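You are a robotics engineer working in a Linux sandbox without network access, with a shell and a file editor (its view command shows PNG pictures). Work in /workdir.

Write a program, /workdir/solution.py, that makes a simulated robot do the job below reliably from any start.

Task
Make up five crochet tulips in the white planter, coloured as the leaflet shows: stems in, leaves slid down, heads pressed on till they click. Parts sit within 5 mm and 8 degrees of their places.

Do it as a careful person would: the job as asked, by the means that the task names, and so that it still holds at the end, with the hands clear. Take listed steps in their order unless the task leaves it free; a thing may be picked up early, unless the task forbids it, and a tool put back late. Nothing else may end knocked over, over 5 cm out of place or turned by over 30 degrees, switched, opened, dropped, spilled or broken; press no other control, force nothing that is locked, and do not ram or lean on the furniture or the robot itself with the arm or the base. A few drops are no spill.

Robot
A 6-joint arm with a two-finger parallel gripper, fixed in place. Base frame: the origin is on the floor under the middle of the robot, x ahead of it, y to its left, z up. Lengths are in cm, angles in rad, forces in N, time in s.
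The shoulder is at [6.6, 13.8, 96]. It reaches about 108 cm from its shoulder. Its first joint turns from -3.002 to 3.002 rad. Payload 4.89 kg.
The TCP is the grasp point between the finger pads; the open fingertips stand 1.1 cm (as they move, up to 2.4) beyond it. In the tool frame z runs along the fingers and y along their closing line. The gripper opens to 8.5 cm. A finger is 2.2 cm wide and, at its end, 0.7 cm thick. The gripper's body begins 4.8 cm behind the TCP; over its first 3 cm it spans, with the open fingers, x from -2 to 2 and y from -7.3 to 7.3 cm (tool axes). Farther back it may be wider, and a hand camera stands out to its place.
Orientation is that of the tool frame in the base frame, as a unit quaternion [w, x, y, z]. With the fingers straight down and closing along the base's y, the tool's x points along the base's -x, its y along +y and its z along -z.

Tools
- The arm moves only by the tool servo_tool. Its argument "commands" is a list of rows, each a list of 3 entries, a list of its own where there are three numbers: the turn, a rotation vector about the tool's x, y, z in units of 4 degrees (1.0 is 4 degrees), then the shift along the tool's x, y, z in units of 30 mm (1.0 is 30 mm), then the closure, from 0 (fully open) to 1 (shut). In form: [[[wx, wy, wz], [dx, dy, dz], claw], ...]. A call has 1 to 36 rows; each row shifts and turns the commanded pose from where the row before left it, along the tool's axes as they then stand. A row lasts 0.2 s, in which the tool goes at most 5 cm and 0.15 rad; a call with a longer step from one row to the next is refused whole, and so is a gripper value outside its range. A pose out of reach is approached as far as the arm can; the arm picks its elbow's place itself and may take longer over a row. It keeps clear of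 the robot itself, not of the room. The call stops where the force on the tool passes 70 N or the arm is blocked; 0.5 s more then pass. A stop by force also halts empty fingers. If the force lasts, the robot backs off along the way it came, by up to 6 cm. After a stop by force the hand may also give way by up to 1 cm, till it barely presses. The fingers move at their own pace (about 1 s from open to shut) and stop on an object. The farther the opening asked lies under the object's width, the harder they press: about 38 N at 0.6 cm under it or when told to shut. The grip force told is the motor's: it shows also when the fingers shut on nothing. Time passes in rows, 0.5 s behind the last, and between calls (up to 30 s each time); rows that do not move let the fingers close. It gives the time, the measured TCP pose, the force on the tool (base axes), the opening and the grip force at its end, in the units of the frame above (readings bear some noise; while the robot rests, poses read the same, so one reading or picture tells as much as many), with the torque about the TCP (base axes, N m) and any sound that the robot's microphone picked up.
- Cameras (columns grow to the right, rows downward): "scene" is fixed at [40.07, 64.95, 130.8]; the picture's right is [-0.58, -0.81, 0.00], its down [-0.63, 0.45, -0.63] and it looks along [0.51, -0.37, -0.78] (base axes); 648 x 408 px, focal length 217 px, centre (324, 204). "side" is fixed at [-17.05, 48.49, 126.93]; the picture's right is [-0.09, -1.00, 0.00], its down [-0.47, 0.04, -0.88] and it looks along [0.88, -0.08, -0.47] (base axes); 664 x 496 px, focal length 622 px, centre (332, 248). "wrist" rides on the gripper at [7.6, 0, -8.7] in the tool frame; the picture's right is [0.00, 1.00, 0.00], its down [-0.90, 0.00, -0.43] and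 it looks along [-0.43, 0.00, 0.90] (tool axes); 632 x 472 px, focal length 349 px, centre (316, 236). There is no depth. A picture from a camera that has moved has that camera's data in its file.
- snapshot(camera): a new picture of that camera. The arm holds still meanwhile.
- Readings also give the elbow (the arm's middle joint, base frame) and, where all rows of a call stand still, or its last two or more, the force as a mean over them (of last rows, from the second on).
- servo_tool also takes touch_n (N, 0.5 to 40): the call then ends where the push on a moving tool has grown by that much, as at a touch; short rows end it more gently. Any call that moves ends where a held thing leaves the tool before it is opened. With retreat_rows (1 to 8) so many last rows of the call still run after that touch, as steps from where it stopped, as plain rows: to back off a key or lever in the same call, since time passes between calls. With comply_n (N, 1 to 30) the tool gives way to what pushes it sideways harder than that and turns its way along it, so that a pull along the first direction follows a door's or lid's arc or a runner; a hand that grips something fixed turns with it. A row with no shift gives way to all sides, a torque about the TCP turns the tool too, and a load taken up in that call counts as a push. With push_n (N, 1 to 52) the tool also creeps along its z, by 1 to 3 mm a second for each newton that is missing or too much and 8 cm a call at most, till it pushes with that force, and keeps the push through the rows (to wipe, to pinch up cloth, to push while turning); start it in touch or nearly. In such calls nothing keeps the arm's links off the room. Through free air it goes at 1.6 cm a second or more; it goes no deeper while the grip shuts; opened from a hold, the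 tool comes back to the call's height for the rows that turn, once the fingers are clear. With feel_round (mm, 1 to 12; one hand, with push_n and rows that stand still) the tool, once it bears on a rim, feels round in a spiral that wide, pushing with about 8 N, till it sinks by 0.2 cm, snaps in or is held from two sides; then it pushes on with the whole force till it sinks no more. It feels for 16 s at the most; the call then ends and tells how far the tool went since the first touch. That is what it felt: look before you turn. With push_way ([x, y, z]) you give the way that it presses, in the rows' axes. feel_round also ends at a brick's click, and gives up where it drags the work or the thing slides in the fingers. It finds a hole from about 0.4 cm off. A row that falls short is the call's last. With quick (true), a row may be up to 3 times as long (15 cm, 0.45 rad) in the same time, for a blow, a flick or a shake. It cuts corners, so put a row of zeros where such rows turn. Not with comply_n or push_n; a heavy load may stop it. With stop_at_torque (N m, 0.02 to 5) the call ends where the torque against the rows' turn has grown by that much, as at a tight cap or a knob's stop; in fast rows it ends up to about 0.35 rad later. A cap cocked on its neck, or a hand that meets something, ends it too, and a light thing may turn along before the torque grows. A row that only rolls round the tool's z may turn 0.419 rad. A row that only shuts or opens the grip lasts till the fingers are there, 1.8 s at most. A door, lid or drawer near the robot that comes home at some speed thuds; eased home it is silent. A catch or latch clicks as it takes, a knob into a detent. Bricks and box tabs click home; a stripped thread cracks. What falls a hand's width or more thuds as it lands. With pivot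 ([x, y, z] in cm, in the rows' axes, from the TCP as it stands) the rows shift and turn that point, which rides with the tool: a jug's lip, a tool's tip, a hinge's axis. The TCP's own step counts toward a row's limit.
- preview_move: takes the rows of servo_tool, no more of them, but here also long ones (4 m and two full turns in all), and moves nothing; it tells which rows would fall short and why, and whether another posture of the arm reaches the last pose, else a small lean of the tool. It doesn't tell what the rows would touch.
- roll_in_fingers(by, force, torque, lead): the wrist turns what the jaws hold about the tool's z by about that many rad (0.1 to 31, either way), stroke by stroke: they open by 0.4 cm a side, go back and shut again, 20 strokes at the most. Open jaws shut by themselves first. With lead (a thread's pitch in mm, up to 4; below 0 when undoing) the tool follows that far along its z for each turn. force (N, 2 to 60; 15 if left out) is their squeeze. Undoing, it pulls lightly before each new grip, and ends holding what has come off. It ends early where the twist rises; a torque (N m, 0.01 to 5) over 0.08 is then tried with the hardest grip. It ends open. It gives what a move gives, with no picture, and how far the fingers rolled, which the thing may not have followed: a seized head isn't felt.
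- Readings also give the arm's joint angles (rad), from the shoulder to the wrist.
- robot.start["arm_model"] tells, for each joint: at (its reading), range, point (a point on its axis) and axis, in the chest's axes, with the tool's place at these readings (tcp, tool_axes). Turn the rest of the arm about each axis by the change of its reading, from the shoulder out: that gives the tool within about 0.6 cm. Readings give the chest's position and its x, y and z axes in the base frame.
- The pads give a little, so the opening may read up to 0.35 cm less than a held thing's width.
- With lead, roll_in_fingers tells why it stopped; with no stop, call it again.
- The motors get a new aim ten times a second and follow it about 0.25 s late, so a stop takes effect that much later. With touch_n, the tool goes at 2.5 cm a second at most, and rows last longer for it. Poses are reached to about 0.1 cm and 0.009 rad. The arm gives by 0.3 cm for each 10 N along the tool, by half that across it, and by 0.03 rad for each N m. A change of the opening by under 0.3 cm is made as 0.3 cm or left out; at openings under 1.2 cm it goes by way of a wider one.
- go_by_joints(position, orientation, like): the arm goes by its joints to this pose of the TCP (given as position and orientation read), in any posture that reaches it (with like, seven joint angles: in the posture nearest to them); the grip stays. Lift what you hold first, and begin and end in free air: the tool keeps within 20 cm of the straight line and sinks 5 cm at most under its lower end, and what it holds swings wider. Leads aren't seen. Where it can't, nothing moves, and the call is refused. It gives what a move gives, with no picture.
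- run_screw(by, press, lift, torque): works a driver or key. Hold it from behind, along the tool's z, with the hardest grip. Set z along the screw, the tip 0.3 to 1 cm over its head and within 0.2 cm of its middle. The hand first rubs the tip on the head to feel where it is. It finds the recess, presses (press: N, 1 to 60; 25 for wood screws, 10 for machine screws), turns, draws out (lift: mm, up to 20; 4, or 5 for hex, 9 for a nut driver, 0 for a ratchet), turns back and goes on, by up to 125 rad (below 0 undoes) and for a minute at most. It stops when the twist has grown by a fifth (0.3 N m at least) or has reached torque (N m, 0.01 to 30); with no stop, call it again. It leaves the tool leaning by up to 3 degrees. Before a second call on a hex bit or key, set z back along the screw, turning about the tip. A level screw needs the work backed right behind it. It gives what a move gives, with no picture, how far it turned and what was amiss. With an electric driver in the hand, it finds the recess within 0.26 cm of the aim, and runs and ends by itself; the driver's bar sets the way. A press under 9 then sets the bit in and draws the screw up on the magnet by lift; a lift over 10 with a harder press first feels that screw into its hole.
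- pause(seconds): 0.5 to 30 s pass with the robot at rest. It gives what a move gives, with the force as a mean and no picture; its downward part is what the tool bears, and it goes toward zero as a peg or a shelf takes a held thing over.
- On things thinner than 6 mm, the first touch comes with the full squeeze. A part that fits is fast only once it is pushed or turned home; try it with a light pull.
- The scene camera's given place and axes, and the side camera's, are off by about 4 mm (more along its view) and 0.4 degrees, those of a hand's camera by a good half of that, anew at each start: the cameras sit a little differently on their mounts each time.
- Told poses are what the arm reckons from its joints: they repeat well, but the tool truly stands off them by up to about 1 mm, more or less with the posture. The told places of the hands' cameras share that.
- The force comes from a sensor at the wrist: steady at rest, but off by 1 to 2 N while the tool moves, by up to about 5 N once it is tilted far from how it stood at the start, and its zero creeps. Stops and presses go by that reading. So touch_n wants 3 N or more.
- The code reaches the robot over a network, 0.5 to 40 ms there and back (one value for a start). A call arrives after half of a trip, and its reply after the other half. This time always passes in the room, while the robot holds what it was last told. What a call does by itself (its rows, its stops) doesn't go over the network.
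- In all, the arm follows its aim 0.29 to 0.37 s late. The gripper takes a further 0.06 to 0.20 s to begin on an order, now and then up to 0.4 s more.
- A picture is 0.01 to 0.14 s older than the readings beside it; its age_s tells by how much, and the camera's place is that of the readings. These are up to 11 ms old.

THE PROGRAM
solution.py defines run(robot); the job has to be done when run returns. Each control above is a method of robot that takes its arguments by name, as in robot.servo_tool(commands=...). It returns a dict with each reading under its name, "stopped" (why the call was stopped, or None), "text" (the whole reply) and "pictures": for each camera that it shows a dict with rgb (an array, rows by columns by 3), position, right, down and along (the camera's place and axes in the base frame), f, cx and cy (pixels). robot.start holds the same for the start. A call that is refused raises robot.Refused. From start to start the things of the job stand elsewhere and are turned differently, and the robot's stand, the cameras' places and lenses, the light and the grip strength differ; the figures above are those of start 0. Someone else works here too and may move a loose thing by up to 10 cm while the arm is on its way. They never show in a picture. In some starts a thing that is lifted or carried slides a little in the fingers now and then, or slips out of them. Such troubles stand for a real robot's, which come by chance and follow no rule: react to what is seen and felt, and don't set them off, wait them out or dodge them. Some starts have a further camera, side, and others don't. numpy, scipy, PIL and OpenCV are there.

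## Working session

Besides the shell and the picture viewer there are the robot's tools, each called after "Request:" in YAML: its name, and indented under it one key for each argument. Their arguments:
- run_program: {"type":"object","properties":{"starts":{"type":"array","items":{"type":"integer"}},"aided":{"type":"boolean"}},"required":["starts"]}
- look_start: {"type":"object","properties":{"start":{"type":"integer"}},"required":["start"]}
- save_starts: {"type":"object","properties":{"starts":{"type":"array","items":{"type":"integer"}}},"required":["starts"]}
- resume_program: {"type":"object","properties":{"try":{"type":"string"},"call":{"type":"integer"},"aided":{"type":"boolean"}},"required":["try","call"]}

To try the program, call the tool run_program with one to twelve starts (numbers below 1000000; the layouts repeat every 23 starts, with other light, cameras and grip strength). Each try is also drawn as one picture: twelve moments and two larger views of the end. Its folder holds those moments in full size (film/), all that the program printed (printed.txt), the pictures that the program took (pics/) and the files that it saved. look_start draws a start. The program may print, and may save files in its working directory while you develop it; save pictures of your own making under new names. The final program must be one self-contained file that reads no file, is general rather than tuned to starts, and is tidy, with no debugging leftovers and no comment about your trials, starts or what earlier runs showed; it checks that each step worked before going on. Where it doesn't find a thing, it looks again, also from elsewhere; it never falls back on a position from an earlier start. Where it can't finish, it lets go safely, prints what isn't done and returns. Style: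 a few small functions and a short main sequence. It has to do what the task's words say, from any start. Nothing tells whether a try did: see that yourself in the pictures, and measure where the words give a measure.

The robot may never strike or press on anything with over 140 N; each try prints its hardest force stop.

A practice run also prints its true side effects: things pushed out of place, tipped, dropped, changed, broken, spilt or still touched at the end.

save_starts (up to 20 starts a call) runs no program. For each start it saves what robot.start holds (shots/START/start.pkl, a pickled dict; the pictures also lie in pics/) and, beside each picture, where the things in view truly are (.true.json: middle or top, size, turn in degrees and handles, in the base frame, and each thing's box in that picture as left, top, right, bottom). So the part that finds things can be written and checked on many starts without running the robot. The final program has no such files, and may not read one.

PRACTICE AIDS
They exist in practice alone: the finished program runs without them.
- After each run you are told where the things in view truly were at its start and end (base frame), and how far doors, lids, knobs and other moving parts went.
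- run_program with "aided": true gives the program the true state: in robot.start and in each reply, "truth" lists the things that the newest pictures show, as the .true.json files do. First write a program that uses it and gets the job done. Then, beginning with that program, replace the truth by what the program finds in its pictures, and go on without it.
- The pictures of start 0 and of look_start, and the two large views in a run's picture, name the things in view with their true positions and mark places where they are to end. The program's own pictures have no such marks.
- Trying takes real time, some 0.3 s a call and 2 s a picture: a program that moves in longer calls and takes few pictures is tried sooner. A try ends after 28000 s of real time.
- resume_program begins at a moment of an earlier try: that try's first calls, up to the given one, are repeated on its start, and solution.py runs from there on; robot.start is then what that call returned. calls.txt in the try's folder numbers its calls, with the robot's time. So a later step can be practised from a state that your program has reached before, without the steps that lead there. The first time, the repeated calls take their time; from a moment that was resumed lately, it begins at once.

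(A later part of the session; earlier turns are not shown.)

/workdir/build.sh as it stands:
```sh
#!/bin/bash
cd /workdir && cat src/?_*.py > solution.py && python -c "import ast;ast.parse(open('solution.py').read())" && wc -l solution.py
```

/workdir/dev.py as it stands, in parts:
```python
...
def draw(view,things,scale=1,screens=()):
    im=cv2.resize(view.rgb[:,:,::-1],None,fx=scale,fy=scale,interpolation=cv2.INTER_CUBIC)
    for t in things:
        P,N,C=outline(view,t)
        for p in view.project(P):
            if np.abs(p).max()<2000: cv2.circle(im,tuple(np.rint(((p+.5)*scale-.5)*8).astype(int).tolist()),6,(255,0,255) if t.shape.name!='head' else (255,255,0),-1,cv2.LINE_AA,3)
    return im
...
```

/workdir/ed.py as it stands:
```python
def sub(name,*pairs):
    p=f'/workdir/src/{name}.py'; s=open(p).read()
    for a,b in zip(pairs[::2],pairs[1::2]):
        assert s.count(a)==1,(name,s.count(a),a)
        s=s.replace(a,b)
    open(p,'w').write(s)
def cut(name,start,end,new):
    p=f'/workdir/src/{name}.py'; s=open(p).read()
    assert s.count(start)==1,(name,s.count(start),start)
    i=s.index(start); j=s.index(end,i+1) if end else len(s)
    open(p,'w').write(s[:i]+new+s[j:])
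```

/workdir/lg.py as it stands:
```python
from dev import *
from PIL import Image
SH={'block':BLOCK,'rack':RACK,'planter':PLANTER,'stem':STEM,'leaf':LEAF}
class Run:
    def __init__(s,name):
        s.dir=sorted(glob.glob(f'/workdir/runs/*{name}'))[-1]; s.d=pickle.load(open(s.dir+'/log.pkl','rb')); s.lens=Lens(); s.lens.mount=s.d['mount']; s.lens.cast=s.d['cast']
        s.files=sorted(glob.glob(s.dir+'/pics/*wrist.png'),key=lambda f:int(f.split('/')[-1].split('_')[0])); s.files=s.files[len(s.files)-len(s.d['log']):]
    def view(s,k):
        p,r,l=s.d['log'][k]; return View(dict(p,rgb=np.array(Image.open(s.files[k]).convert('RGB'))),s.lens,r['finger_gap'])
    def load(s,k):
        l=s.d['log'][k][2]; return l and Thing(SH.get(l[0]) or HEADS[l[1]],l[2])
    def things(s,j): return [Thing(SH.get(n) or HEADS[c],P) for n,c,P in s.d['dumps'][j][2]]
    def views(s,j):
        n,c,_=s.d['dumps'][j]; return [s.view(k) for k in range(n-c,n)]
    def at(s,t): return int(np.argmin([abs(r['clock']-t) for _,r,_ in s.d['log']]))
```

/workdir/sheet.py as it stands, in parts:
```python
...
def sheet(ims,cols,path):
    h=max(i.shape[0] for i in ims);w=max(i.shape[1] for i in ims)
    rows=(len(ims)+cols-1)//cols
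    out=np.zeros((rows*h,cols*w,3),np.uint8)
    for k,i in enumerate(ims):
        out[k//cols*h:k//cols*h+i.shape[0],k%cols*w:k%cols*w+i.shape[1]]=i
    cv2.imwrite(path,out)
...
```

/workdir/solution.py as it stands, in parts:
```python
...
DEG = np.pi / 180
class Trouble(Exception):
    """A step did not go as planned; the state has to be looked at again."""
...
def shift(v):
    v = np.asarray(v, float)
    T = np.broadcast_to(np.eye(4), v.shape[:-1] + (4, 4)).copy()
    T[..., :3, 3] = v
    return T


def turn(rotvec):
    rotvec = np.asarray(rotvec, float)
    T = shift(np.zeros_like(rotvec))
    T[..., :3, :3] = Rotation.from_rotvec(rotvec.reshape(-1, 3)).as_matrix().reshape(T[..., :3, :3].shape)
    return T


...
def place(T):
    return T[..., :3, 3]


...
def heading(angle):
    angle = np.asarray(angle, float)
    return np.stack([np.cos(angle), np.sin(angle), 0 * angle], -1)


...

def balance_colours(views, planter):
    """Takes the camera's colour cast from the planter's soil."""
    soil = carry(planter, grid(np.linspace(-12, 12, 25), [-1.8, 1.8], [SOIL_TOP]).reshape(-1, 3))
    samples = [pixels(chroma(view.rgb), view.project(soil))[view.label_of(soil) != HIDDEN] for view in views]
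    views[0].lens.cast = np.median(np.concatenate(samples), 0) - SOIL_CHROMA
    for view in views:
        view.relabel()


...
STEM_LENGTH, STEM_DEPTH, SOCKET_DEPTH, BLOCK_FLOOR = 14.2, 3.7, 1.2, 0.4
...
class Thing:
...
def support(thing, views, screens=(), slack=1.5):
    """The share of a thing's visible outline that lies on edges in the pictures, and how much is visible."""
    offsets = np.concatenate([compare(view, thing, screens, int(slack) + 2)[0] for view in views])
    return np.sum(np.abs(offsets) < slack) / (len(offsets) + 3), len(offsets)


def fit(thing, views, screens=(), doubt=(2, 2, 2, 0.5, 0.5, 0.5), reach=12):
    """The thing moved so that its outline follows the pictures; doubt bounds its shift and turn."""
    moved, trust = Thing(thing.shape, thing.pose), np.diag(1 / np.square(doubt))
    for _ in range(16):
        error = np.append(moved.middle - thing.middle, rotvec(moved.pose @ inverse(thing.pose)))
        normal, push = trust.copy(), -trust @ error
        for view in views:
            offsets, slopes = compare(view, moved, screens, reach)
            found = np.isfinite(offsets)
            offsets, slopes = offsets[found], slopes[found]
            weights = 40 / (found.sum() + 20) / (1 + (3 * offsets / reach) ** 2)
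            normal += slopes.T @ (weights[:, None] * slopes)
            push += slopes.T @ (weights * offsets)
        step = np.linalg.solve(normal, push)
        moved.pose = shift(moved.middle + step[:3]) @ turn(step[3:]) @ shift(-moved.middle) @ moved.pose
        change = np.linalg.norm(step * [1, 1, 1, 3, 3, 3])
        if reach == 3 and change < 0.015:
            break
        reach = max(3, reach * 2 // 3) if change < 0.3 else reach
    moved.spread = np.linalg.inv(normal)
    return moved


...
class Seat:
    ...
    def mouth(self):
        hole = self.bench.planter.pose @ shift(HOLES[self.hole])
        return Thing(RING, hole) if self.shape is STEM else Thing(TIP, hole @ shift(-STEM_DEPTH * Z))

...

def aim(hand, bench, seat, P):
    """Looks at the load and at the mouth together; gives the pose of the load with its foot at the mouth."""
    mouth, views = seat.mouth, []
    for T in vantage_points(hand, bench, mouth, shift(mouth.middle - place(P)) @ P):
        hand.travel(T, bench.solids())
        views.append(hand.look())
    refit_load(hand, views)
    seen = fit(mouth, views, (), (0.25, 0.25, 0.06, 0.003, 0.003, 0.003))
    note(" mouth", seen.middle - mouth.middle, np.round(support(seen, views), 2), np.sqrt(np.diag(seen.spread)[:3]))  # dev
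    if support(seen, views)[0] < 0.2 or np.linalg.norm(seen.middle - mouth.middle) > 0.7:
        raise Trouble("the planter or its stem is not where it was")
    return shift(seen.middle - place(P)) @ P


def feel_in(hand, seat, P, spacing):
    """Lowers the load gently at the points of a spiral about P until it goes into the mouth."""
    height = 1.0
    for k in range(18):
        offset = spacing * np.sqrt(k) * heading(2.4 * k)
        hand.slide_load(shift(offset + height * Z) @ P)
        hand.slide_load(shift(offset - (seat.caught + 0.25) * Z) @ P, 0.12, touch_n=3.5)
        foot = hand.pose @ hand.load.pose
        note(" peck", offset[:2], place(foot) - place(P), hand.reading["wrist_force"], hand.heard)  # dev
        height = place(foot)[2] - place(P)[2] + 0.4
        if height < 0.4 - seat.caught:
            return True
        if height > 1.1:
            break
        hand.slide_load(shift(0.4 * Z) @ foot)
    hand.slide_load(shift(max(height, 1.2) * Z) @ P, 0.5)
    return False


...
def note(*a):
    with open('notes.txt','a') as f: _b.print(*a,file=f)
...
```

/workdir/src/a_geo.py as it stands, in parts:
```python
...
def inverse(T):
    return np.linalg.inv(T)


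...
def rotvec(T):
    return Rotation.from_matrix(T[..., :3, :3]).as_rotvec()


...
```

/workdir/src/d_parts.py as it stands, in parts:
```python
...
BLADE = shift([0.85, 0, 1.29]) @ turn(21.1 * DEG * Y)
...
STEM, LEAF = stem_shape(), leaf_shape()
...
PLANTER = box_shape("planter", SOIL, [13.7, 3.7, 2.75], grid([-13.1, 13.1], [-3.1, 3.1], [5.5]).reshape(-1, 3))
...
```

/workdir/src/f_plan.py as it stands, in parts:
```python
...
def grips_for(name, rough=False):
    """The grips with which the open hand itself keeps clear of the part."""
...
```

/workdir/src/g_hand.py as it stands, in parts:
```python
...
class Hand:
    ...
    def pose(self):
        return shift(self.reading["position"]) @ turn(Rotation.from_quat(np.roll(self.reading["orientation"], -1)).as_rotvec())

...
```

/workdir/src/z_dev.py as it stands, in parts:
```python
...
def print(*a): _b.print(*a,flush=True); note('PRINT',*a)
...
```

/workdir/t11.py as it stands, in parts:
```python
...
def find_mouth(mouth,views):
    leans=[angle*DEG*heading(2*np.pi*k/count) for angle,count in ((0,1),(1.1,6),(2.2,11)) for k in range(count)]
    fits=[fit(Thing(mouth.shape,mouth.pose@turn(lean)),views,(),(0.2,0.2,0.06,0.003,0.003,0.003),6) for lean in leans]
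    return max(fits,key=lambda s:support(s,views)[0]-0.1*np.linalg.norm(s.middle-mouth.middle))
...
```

View /workdir/v/a.png

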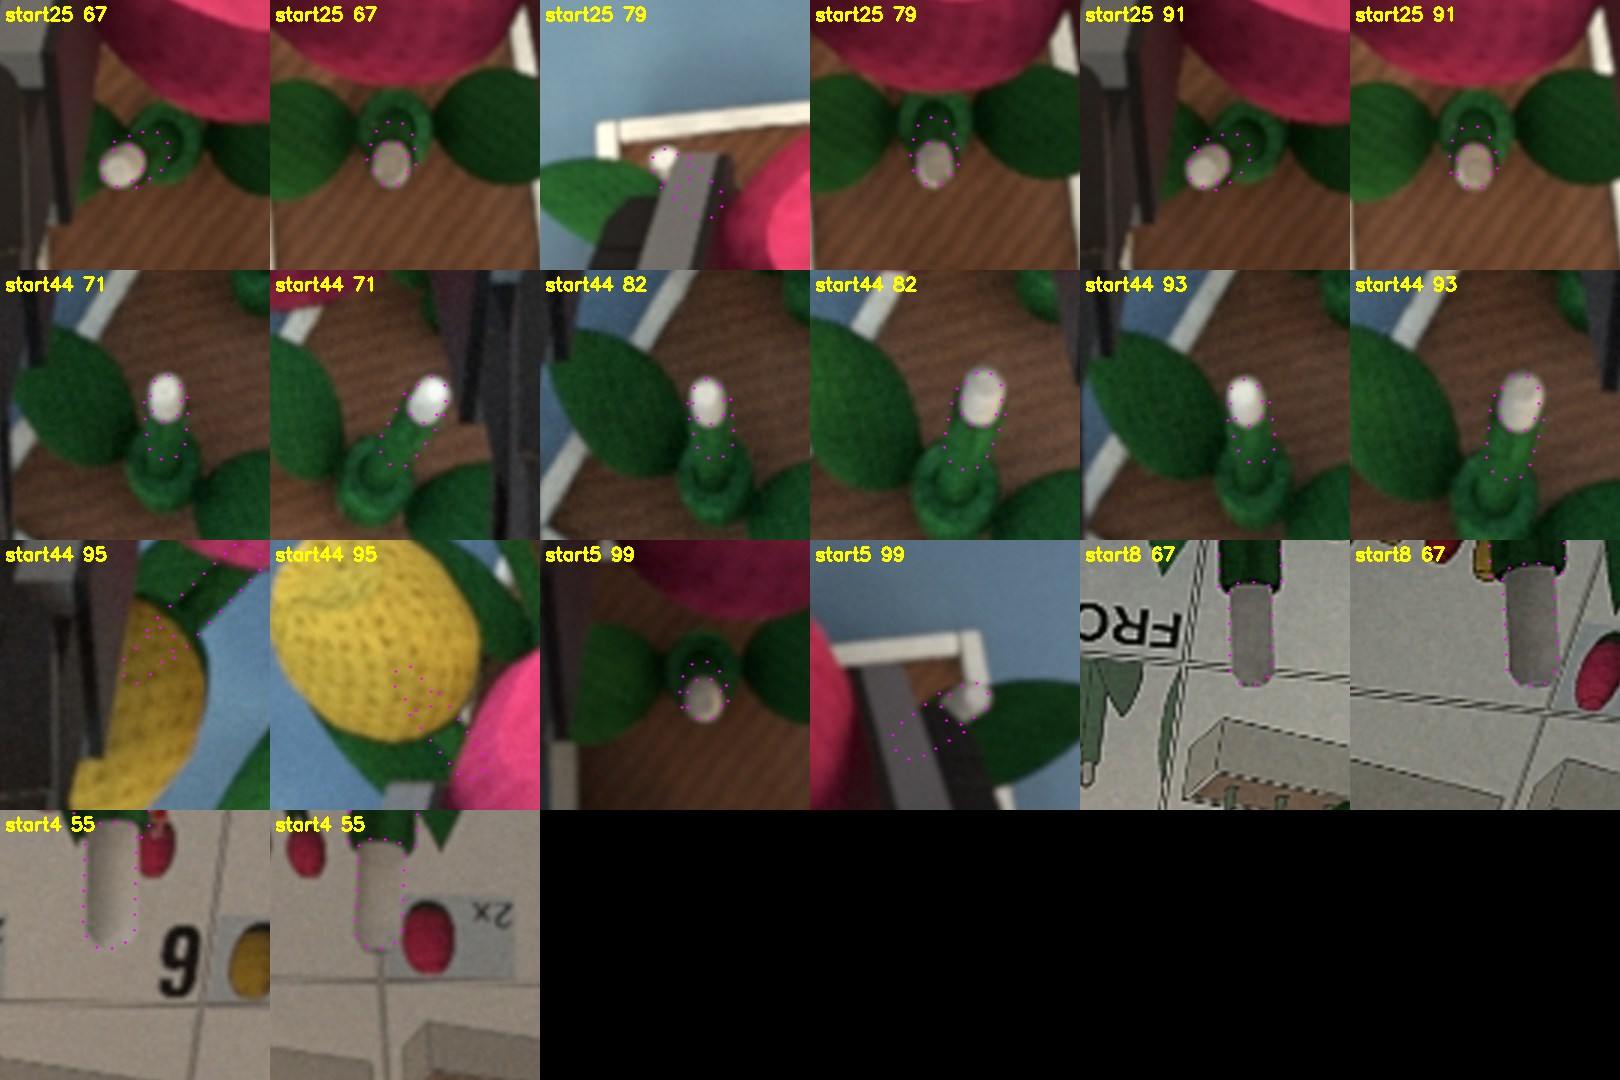

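```bash
cd /workdir && python - <<'E'
from ed import *
sub('h_skills','''def aim(hand, bench, seat, P):''','''def find_mouth(mouth, views):
    """The mouth as the pictures show it; a stem may lean any way in its hole."""
    foot = mouth.middle - STEM_LENGTH * Z
    leans = [angle * DEG * heading(2 * np.pi * k / count) for angle, count in ((0, 1), (1.1, 6), (2.2, 11)) for k in range(count)]
    guesses = [Thing(mouth.shape, shift(foot) @ turn(lean) @ shift(-foot) @ mouth.pose) for lean in leans]
    fits = [fit(guess, views, (), (0.2, 0.2, 0.06, 0.003, 0.003, 0.003), 6) for guess in guesses]
    seen = max(fits, key=lambda fitted: support(fitted, views)[0] - 0.1 * np.linalg.norm(fitted.middle - mouth.middle))
    note(" mouth", seen.middle - mouth.middle, np.round(support(seen, views), 2))  # dev
    if support(seen, views)[0] < 0.2 or np.linalg.norm(seen.middle - mouth.middle) > 0.8:
        raise Trouble("the planter or its stem is not where it was")
    return seen


def aim(hand, bench, seat, P):''')
cut('h_skills','    seen = fit(mouth, views, (), (0.25','\n\ndef feel_in','''    return shift(find_mouth(mouth, views).middle - place(P)) @ P
''')
sub('d_parts','    moved.spread = np.linalg.inv(normal)\n','')
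sub('c_view','best)\n\n\n\ndef balance','best)\n\n\ndef balance')
sub('h_skills','''    height = 1.0
''','''    height = 1.0
    hand.heard = ""  # dev
''')
E
./build.sh && python -c "import ast;ast.parse(open('solution.py').read())"
```

```text
1698 solution.py
```

Request:
run_program:
  starts: [78,79,80,81,82,83]

```text
start 78: the program ran to its end; ended at 827 s after 425 calls; force stops 0; side effects: none; picture: runs/020_start78/film.png
truly, at the start (base frame, cm): white planter middle [59.5, -65.5, 76.7], turned -90.0 degrees; tulip stem middle [54.7, -42.3, 81.5], turned -176.0 degrees; leaf pair middle [40.7, -47.3, 78.1], turned -89.0 degrees; tulip stem middle [55.1, -47.5, 81.5], turned -176.0 degrees; leaf pair middle [41.5, -74.2, 78.1], turned 37.0 degrees; tulip stem middle [59.9, -41.9, 81.5], turned -176.0 degrees; leaf pair middle [41.7, -56.2, 78.1], turned -84.0 degrees; tulip stem middle [60.3, -47.1, 81.5], turned -176.0 degrees; leaf pair middle [55.2, -93.0, 78.1], turned -162.0 degrees; tulip stem middle [65.3, -44.1, 81.5], turned -176.0 degrees; leaf pair middle [43.0, -91.0, 78.1], turned -129.0 degrees; pink tulip head middle [67.0, -61.2, 75.8], turned -158.0 degrees; yellow tulip head middle [55.0, -31.4, 75.8], turned 141.0 degrees; red tulip head middle [53.0, -63.6, 75.8], turned -48.0 degrees; yellow tulip head middle [47.9, -45.8, 77.2], turned 98.0 degrees; pink tulip head middle [72.1, -39.0, 75.8], turned -178.0 degrees
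truly, at the end (base frame, cm): white planter middle [59.5, -65.5, 76.7], turned -90.0 degrees; tulip stem middle [59.6, -60.3, 82.7], turned 168.0 degrees; leaf pair middle [59.5, -65.5, 83.3], turned -178.0 degrees; tulip stem middle [59.5, -55.1, 82.7], turned -140.0 degrees; leaf pair middle [59.5, -70.7, 83.3], turned -1.0 degrees; tulip stem middle [59.5, -65.5, 82.7], turned -166.0 degrees; leaf pair middle [59.6, -75.9, 83.3], turned -178.0 degrees; tulip stem middle [59.5, -75.9, 82.7], turned 105.0 degrees; leaf pair middle [59.4, -55.1, 83.3], turned 178.0 degrees; tulip stem middle [59.5, -70.7, 82.7], turned 136.0 degrees; leaf pair middle [59.5, -60.4, 83.3], turned -1.0 degrees; pink tulip head middle [59.5, -75.9, 91.1], turned 86.0 degrees; yellow tulip head middle [59.5, -70.7, 91.1], turned -154.0 degrees; red tulip head middle [59.5, -65.5, 91.1], turned 49.0 degrees; yellow tulip head middle [59.6, -60.3, 91.1], turned 85.0 degrees; pink tulip head middle [59.5, -55.1, 91.1], turned 141.0 degrees

start 79: the program ran to its end; ended at 749 s after 412 calls; force stops 0; side effects: none; picture: runs/020_start79/film.png
truly, at the start (base frame, cm): white planter middle [58.6, -55.8, 76.7], turned -89.0 degrees; tulip stem middle [59.2, -31.1, 81.5], turned 175.0 degrees; leaf pair middle [43.1, -49.9, 75.8], turned -2.0 degrees; tulip stem middle [58.7, -36.3, 81.5], turned 175.0 degrees; leaf pair middle [48.4, -83.4, 78.1], turned 179.0 degrees; tulip stem middle [64.4, -31.6, 81.5], turned 175.0 degrees; leaf pair middle [66.3, -58.6, 78.1], turned 80.0 degrees; tulip stem middle [63.9, -36.8, 81.5], turned 175.0 degrees; leaf pair middle [45.2, -63.7, 79.5], turned -44.0 degrees; tulip stem middle [69.3, -34.6, 81.5],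 turned 175.0 degrees; leaf pair middle [55.4, -74.5, 78.1], turned -21.0 degrees; pink tulip head middle [41.0, -31.4, 75.8], turned -24.0 degrees; yellow tulip head middle [59.4, -23.9, 75.8], turned 177.0 degrees; red tulip head middle [43.6, -20.0, 75.8], turned -148.0 degrees; yellow tulip head middle [49.4, -41.7, 77.2], turned 145.0 degrees; pink tulip head middle [69.4, -49.6, 75.8], turned -35.0 degrees
truly, at the end (base frame, cm): white planter middle [58.6, -55.8, 76.7], turned -89.0 degrees; tulip stem middle [58.4, -50.7, 82.7], turned 172.0 degrees; leaf pair middle [58.5, -45.5, 83.3], turned -177.0 degrees; tulip stem middle [58.5, -45.5, 82.7], turned -162.0 degrees; leaf pair middle [58.6, -61.0, 83.3], turned -180.0 degrees; tulip stem middle [58.6, -61.0, 82.7], turned 174.0 degrees; leaf pair middle [58.4, -50.6, 83.3], turned -180.0 degrees; tulip stem middle [58.5, -55.9, 82.7], turned -163.0 degrees; leaf pair middle [58.5, -55.9, 83.3], turned 0.0 degrees; tulip stem middle [58.7, -66.2, 82.7], turned 153.0 degrees; leaf pair middle [58.7, -66.1, 83.3], turned 1.0 degrees; pink tulip head middle [58.7, -66.2, 91.1], turned -146.0 degrees; yellow tulip head middle [58.6, -61.0, 91.1], turned -142.0 degrees; red tulip head middle [58.5, -55.9, 91.1], turned 150.0 degrees; yellow tulip head middle [58.4, -50.7, 91.1], turned 147.0 degrees; pink tulip head middle [58.5, -45.5, 91.1], turned 117.0 degrees

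start 80: the program ran to its end; ended at 932 s after 532 calls; force stops 0; side effects: none; picture: runs/020_start80/film.png
truly, at the start (base frame, cm): white planter middle [50.1, -58.6, 76.7], turned -91.0 degrees; tulip stem middle [45.7, -31.7, 81.5], turned 176.0 degrees; leaf pair middle [31.5, -34.8, 78.1], turned 99.0 degrees; tulip stem middle [45.4, -36.9, 81.5], turned 176.0 degrees; leaf pair middle [57.4, -58.1, 78.1], turned -100.0 degrees; tulip stem middle [50.9, -32.1, 81.5], turned 176.0 degrees; leaf pair middle [31.1, -48.2, 78.1], turned -82.0 degrees; tulip stem middle [50.6, -37.3, 81.5], turned 176.0 degrees; leaf pair middle [35.4, -76.1, 79.5], turned -5.0 degrees; tulip stem middle [55.9, -35.1, 81.5], turned 176.0 degrees; leaf pair middle [40.4, -66.1, 78.1], turned -112.0 degrees; pink tulip head middle [35.9, -27.2, 77.2], turned 136.0 degrees; yellow tulip head middle [48.3, -76.5, 75.8], turned -155.0 degrees; red tulip head middle [42.7, -24.9, 75.8], turned 87.0 degrees; yellow tulip head middle [44.7, -51.2, 75.8], turned -16.0 degrees; pink tulip head middle [37.5, -44.4, 77.8], turned 180.0 degrees
truly, at the end (base frame, cm): white planter middle [50.2, -58.6, 76.7], turned -91.0 degrees; tulip stem middle [50.3, -53.4, 82.7], turned 173.0 degrees; leaf pair middle [50.2, -58.5, 83.3], turned 178.0 degrees; tulip stem middle [50.4, -48.2, 82.7], turned -131.0 degrees; leaf pair middle [50.4, -48.2, 83.3], turned -2.0 degrees; tulip stem middle [50.1, -63.8, 82.7], turned 172.0 degrees; leaf pair middle [50.3, -53.5, 83.3], turned -2.0 degrees; tulip stem middle [50.2, -58.6, 82.7], turned -151.0 degrees; leaf pair middle [50.1, -63.8, 83.3], turned -3.0 degrees; tulip stem middle [49.9, -69.0, 82.7],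 turned 152.0 degrees; leaf pair middle [49.9, -69.0, 83.3], turned -3.0 degrees; pink tulip head middle [50.4, -48.2, 91.1], turned 128.0 degrees; yellow tulip head middle [50.3, -53.4, 91.1], turned 145.0 degrees; red tulip head middle [50.2, -58.6, 91.1], turned 147.0 degrees; yellow tulip head middle [50.1, -63.8, 91.1], turned -29.0 degrees; pink tulip head middle [49.9, -69.0, 91.1], turned -114.0 degrees
Looking again: the fingers missed the head

start 81: the program ran to its end; ended at 834 s after 467 calls; force stops 0; side effects: none; picture: runs/020_start81/film.png
truly, at the start (base frame, cm): white planter middle [49.3, -71.5, 76.7], turned -93.0 degrees; tulip stem middle [47.5, -46.6, 81.5], turned 172.0 degrees; leaf pair middle [36.1, -73.2, 79.5], turned 0.0 degrees; tulip stem middle [46.8, -51.8, 81.5], turned 172.0 degrees; leaf pair middle [36.1, -78.4, 79.5], turned 0.0 degrees; tulip stem middle [52.6, -47.3, 81.5], turned 172.0 degrees; leaf pair middle [50.1, -89.3, 78.1], turned 167.0 degrees; tulip stem middle [51.9, -52.5, 81.5], turned 172.0 degrees; leaf pair middle [31.3, -85.3, 78.1], turned 43.0 degrees; tulip stem middle [57.4, -50.6, 81.5], turned 172.0 degrees; leaf pair middle [39.9, -96.8, 78.1], turned -131.0 degrees; pink tulip head middle [38.2, -39.1, 75.8], turned 152.0 degrees; yellow tulip head middle [47.6, -38.9, 75.8], turned -157.0 degrees; red tulip head middle [31.4, -58.2, 75.8], turned 87.0 degrees; yellow tulip head middle [58.3, -62.5, 75.8], turned 101.0 degrees; pink tulip head middle [38.5, -47.2, 77.2], turned 117.0 degrees
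truly, at the end (base frame, cm): white planter middle [49.3, -71.5, 76.7], turned -93.0 degrees; tulip stem middle [49.6, -66.4, 82.7], turned 169.0 degrees; leaf pair middle [49.4, -71.5, 83.3], turned -4.0 degrees; tulip stem middle [49.8, -61.1, 82.7], turned -154.0 degrees; leaf pair middle [49.1, -76.7, 83.3], turned -4.0 degrees; tulip stem middle [49.3, -71.5, 82.7], turned -168.0 degrees; leaf pair middle [49.8, -61.1, 83.3], turned 179.0 degrees; tulip stem middle [49.0, -76.7, 82.7], turned 109.0 degrees; leaf pair middle [48.8, -81.9, 83.3], turned -4.0 degrees; tulip stem middle [48.6, -81.9, 82.7], turned 124.0 degrees; leaf pair middle [49.5, -66.3, 83.3], turned -4.0 degrees; pink tulip head middle [49.7, -61.1, 91.1], turned 145.0 degrees; yellow tulip head middle [49.0, -76.7, 91.1], turned 77.0 degrees; red tulip head middle [49.3, -71.5, 91.1], turned 139.0 degrees; yellow tulip head middle [49.6, -66.4, 91.1], turned 143.0 degrees; pink tulip head middle [48.4, -82.0, 91.1], turned 178.0 degrees

start 82: the program ran to its end; ended at 426 s after 176 calls; force stops 0; side effects: tu stem0 is still touched; picture: runs/020_start82/film.png
truly, at the start (base frame, cm): white planter middle [61.3, -69.6, 76.7], turned -91.0 degrees; tulip stem middle [58.0, -46.2, 81.5], turned 178.0 degrees; leaf pair middle [41.4, -59.2, 78.1], turned 93.0 degrees; tulip stem middle [57.9, -51.4, 81.5], turned 178.0 degrees; leaf pair middle [59.9, -87.0, 78.1], turned 170.0 degrees; tulip stem middle [63.2, -46.3, 81.5], turned 178.0 degrees; leaf pair middle [69.5, -67.2, 78.1], turned 100.0 degrees; tulip stem middle [63.1, -51.5, 81.5], turned 178.0 degrees; leaf pair middle [52.2, -72.1, 76.1], turned 20.0 degrees; tulip stem middle [68.4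, -49.1, 81.5], turned 178.0 degrees; leaf pair middle [50.1, -80.0, 78.1], turned -115.0 degrees; pink tulip head middle [51.0, -32.2, 75.8], turned 12.0 degrees; yellow tulip head middle [42.0, -43.9, 75.8], turned -101.0 degrees; red tulip head middle [59.6, -31.5, 75.8], turned -128.0 degrees; yellow tulip head middle [44.3, -32.9, 75.8], turned 1.0 degrees; pink tulip head middle [47.5, -49.9, 77.2], turned -27.0 degrees
truly, at the end (base frame, cm): white planter middle [62.3, -69.5, 76.7], turned -89.0 degrees; tulip stem middle [55.7, -69.4, 91.5], turned -38.0 degrees; leaf pair middle [41.4, -59.2, 78.1], turned 93.0 degrees; tulip stem middle [57.9, -51.4, 81.5], turned 178.0 degrees; leaf pair middle [59.9, -87.0, 78.1], turned 170.0 degrees; tulip stem middle [63.2, -46.3, 81.5], turned 178.0 degrees; leaf pair middle [69.5, -67.2, 78.1], turned 100.0 degrees; tulip stem middle [63.1, -51.5, 81.5], turned 178.0 degrees; leaf pair middle [69.0, -33.3, 78.1], turned 72.0 degrees; tulip stem middle [68.4, -49.1, 81.5], turned 178.0 degrees; leaf pair middle [50.1, -80.0, 78.1], turned -115.0 degrees; pink tulip head middle [51.0, -32.2, 75.8], turned 12.0 degrees; yellow tulip head middle [42.0, -43.9, 75.8], turned -101.0 degrees; red tulip head middle [59.6, -31.5, 75.8], turned -128.0 degrees; yellow tulip head middle [44.3, -32.9, 75.8], turned 1.0 degrees; pink tulip head middle [47.5, -49.9, 77.2], turned -27.0 degrees
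Looking again: the fingers missed the leaf
Looking again: the planter or its stem is not where it was
Looking again: there is no place to put the part down
Looking again: there is no place to put the part down
Looking again: there is no place to put the part down
Looking again: there is no place to put the part down
Not done: the stem of tulip 1.
Not done: the stem of tulip 2.
Not done: the stem of tulip 3.
Not done: the stem of tulip 4.
Not done: the stem of tulip 5.
Not done: the leaf of tulip 1.
Not done: the leaf of tulip 2.
Not done: the leaf of tulip 3.
Not done: the leaf of tulip 4.
Not done: the leaf of tulip 5.
Not done: the head of tulip 3.
Not done: the head of tulip 2.
Not done: the head of tulip 4.
Not done: the head of tulip 1.
Not done: the head of tulip 5.

start 83: the program ran to its end; ended at 718 s after 413 calls; force stops 0; side effects: none; picture: runs/020_start83/film.png
truly, at the start (base frame, cm): white planter middle [45.5, 69.5, 76.7], turned 0.0 degrees; tulip stem middle [22.2, 64.4, 81.5], turned -86.0 degrees; leaf pair middle [50.1, 58.7, 79.5], turned 88.0 degrees; tulip stem middle [27.4, 64.7, 81.5], turned -86.0 degrees; leaf pair middle [40.2, 77.7, 78.1], turned 39.0 degrees; tulip stem middle [21.9, 69.5, 81.5], turned -86.0 degrees; leaf pair middle [74.0, 53.4, 78.1], turned -120.0 degrees; tulip stem middle [27.1, 69.9, 81.5], turned -86.0 degrees; leaf pair middle [62.8, 54.2, 78.1], turned -138.0 degrees; tulip stem middle [24.2, 74.9, 81.5], turned -86.0 degrees; leaf pair middle [68.0, 68.4, 78.1], turned -51.0 degrees; pink tulip head middle [19.0, 52.0, 75.8], turned 134.0 degrees; yellow tulip head middle [12.7, 60.4, 75.8], turned -141.0 degrees; red tulip head middle [42.1, 51.5, 75.8], turned -163.0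 degrees; yellow tulip head middle [12.7, 71.8, 75.8], turned 174.0 degrees; pink tulip head middle [41.9, 62.7, 75.8], turned 61.0 degrees
truly, at the end (base frame, cm): white planter middle [45.5, 69.5, 76.7], turned 0.0 degrees; tulip stem middle [40.3, 69.5, 82.7], turned -93.0 degrees; leaf pair middle [45.6, 69.5, 83.3], turned 89.0 degrees; tulip stem middle [35.1, 69.5, 82.7], turned -79.0 degrees; leaf pair middle [35.1, 69.5, 83.3], turned 89.0 degrees; tulip stem middle [50.7, 69.5, 82.7], turned -92.0 degrees; leaf pair middle [55.8, 69.5, 83.3], turned -89.0 degrees; tulip stem middle [45.5, 69.5, 82.7], turned -80.0 degrees; leaf pair middle [50.7, 69.6, 83.3], turned -89.0 degrees; tulip stem middle [55.9, 69.5, 82.7], turned -69.0 degrees; leaf pair middle [40.2, 69.6, 83.3], turned -90.0 degrees; pink tulip head middle [35.1, 69.5, 91.1], turned 141.0 degrees; yellow tulip head middle [50.7, 69.6, 91.1], turned -45.0 degrees; red tulip head middle [45.5, 69.5, 91.1], turned -114.0 degrees; yellow tulip head middle [40.3, 69.5, 91.1], turned -126.0 degrees; pink tulip head middle [55.9, 69.5, 91.1], turned 34.0 degrees
```

```bash
cd /workdir && cut -c1-170 runs/020_start82/notes.txt | head -50; echo; grep -v "row \|peck" runs/020_start80/notes.txt | grep -B4 -A6 PRINT | cut -c1-150
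```

```text
STUDY pic 11 19 things; weakest [0.67 0.67 0.79]
SHIFT leaf [ 49.55 -72.33  75.19] to [ 69.93 -36.45  81.1 ] 2.94 80 False 0.0
 look leaf [ 49.55 -72.33  75.19] [-0.08  0.08 -0.01] [ 0.89 42.  ]
 grasp 0.52 20.7 [ 0.14  0.42 -0.37] [-2.6, -1.8, 8.0]
PRINT Looking again: the fingers missed the leaf
STUDY pic 22 19 things; weakest [0.65 0.66 0.78]
SHIFT leaf [ 50.12 -72.5   75.14] to [ 67.71 -36.04  80.92] 6.47 59 False 0.0
 look leaf [ 50.12 -72.5   75.14] [ 0.01 -0.04  0.01] [ 0.94 97.  ]
 grasp 0.08 16.8 [-0.19 -0.38 -0.41] [-1.9, -3.2, 8.2]
 load [ 0.13  0.09 -0.09] [-0.5   1.43  0.53] [  0.95 121.  ]
 down [-0.02  0.    0.03]
 left [-0.03 -0.03 -0.03] [-0.01 -0.68  0.57] [  0.87 105.  ]
PLACE stem 4 grip 1 [0.48 0.36 0.12] t 184.9
 look stem [ 58.02 -46.33  82.3 ] [0.03 0.2  0.02] [ 0.52 58.  ]
 grasp 0.8 24.4 [-0.01 -0.01  0.  ] [-0.1, -1.5, 0.7]
 load [-0.04  0.06 -0.13] [ 0.13 -1.12 -0.11] [  0.9 116. ]
 mouth [ 0.3   0.38 -0.02] [ 0.15 30.  ]
PRINT Looking again: the planter or its stem is not where it was
STUDY pic 38 18 things; weakest [0.61 0.77 0.79]
PRINT Looking again: there is no place to put the part down
STUDY pic 48 18 things; weakest [0.66 0.77 0.78]
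PRINT Looking again: there is no place to put the part down
STUDY pic 58 18 things; weakest [0.68 0.77 0.77]
PRINT Looking again: there is no place to put the part down
STUDY pic 68 18 things; weakest [0.67 0.78 0.78]
PRINT Looking again: there is no place to put the part down
PRINT Not done: the stem of tulip 1.
PRINT Not done: the stem of tulip 2.
PRINT Not done: the stem of tulip 3.
PRINT Not done: the stem of tulip 4.
PRINT Not done: the stem of tulip 5.
PRINT Not done: the leaf of tulip 1.
PRINT Not done: the leaf of tulip 2.
PRINT Not done: the leaf of tulip 3.
PRINT Not done: the leaf of tulip 4.
PRINT Not done: the leaf of tulip 5.
PRINT Not done: the head of tulip 3.
PRINT Not done: the head of tulip 2.
PRINT Not done: the head of tulip 4.
PRINT Not done: the head of tulip 1.
PRINT Not done: the head of tulip 5.
END 426.0

 left [0.06 0.03 0.1 ] [-0.25  0.72 17.8 ] [ 0.88 57.  ]
PLACE head 3 grip 7 [0.44 0.88 0.09] t 620.4
 look head [ 65.63 -26.11  75.72] [ 0.01  0.   -0.  ] [ 0.95 56.  ]
 grasp 0.0 18.7 [ 0.18 -0.06 -0.12] [-1.0, 0.2, -1.0]
PRINT Looking again: the fingers missed the head
STUDY pic 71 19 things; weakest [0.11 0.23 0.46]
PLACE head 3 grip 9 [0.85 0.59 0.07] t 690.8
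 look head [ 74.84 -24.39  75.89] [-0.01 -0.04 -0.02] [ 0.92 57.  ]
 grasp 3.55 31.1 [ 0.04 -0.   -0.04] [0.0, 0.2, 1.7]
 load [-0.09  0.03  0.14] [0.58 1.92 0.1 ] [  0.84 143.  ]
 mouth [-0.07 -0.23  0.06] [  0.64 122.  ]
```

View /workdir/runs/020_start82/film.png

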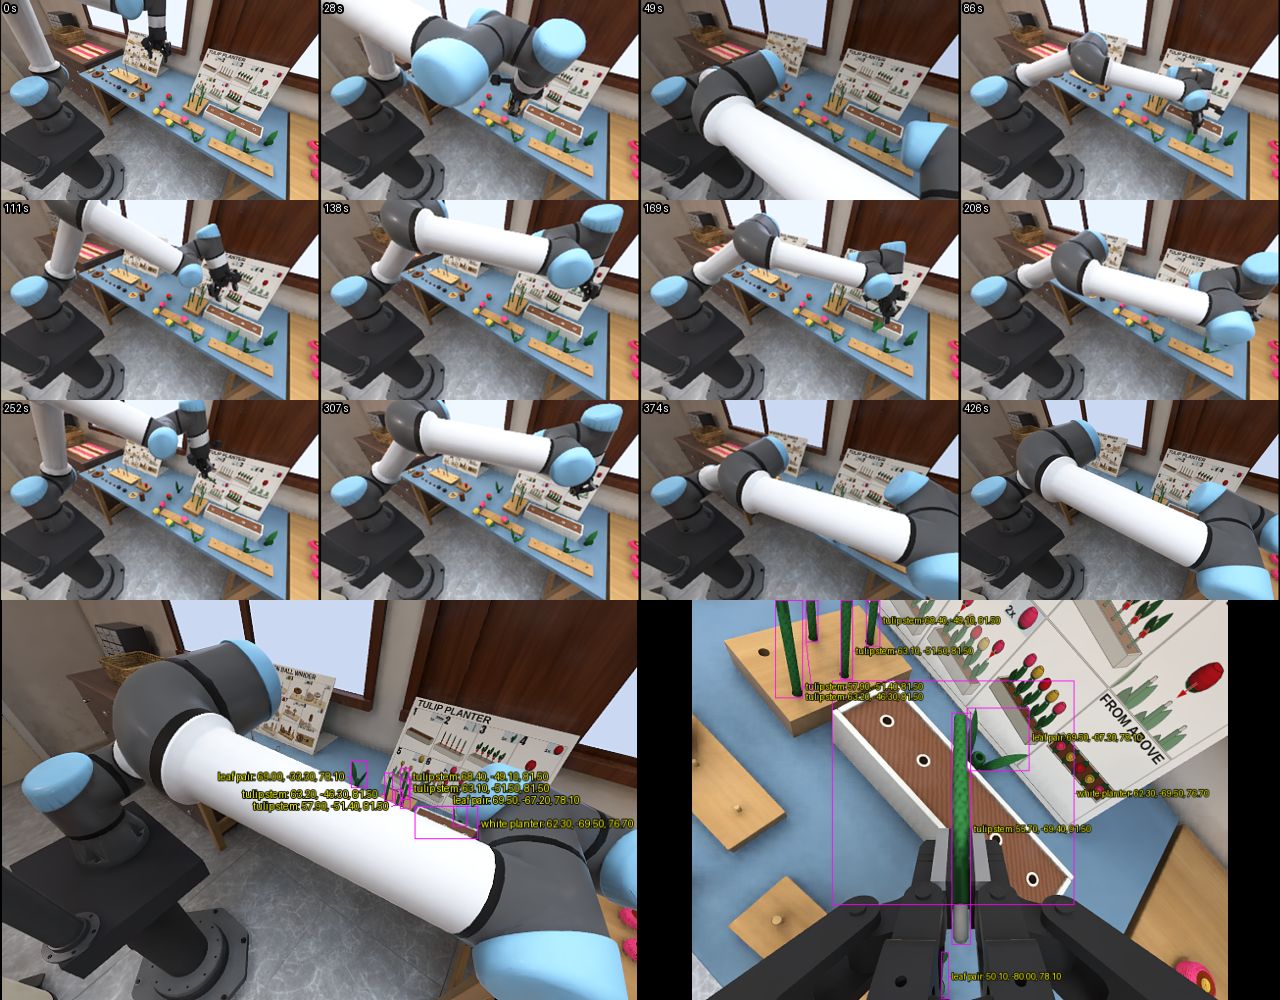

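```bash
cd /workdir && export OMP_NUM_THREADS=1 OPENBLAS_NUM_THREADS=1 && cat > t11.py <<'E'
from lg import *
r=Run('020_start82')
for j in range(4): print(r.d['dumps'][j][0],place(r.things(j)[0].pose),rotvec(r.things(j)[0].pose)/DEG)
for k in range(10,29): p,rd,l=r.d['log'][k]; print(k,round(rd['clock']),l and l[0],np.round(rd['position'],1),end='; ')
ims=[draw(r.view(k),[t for t in r.things(j) if t.shape in(PLANTER,LEAF)]) for k,j in ((11,0),(12,1),(22,1),(23,1),(26,1),(27,1))]
sheet(ims,3,'v/a.png')
G=grips_for('leaf')
for k in (80,59): print(k,G.rows[k].gap,G.rows[k].cost,G.rows[k].settled is not None,(inverse(BLADE)@G.pose[k]))
E
python t11.py; sed -n 20,40p runs/020_start82/calls.txt | tr '\n' ';'
```

```text
11 [ 61.25 -69.65  73.9 ] [ -0.     0.   -90.76]
22 [ 61.52 -69.65  73.9 ] [ -0.     0.   -90.07]
38 [ 62.33 -69.62  73.9 ] [ -0.     0.   -88.51]
48 [ 62.33 -69.61  73.9 ] [ -0.    0.  -88.5]
10 54 None [ 36.9 -79.9  99.1]; 11 81 None [ 58.1 -69.9  87.8]; 12 103 None [ 51.4 -72.3  93.5]; 13 114 None [ 60.1 -60.6  94.4]; 14 124 None [ 38.8 -53.5 100.5]; 15 127 None [ 43.  -33.  101.2]; 16 130 None [ 57.9 -35.3 102. ]; 17 136 None [ 57.7 -50.6 101.1]; 18 138 None [ 59.9 -71.5  99. ]; 19 141 None [ 52.  -84.9 100.8]; 20 143 None [ 39.4 -91.4  99.3]; 21 148 None [ 36.8 -79.7  99.2]; 22 159 None [ 56.8 -70.4  88.2]; 23 176 leaf [ 67.7 -36.1  83. ]; 24 185 None [ 61.3 -36.4  87.3]; 25 194 None [ 57.6 -51.2  94. ]; 26 208 stem [ 59.5 -81.6  92.7]; 27 211 stem [ 64.4 -76.7  92.6]; 28 220 stem [ 51.7 -72.4  93.6]; 80 2.2 1.0 True [[ 0.    0.95 -0.31  0.34]
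 [ 0.94  0.11  0.33 -0.36]
 [ 0.34 -0.29 -0.89  6.28]
 [ 0.    0.    0.    1.  ]]
59 2.2 1.0 True [[-0.   -0.95 -0.31  0.34]
 [-0.77 -0.2   0.61 -0.67]
 [-0.64  0.24 -0.73  6.1 ]
 [ 0.    0.    0.    1.  ]]
20 46.4 s snapshot;21 48.9 s servo_tool;22 48.9 s snapshot;23 53.6 s servo_tool;24 53.6 s snapshot;25 74.5 s servo_tool;26 79.2 s servo_tool;27 80.6 s servo_tool;28 80.7 s snapshot;29 82.0 s servo_tool;30 84.8 s servo_tool;31 86.3 s servo_tool;32 87.8 s servo_tool;33 91.5 s servo_tool;34 99.5 s servo_tool;35 103.0 s servo_tool;36 103.0 s snapshot;37 110.9 s servo_tool;38 114.3 s servo_tool;39 114.4 s snapshot;40 122.3 s servo_tool;
```

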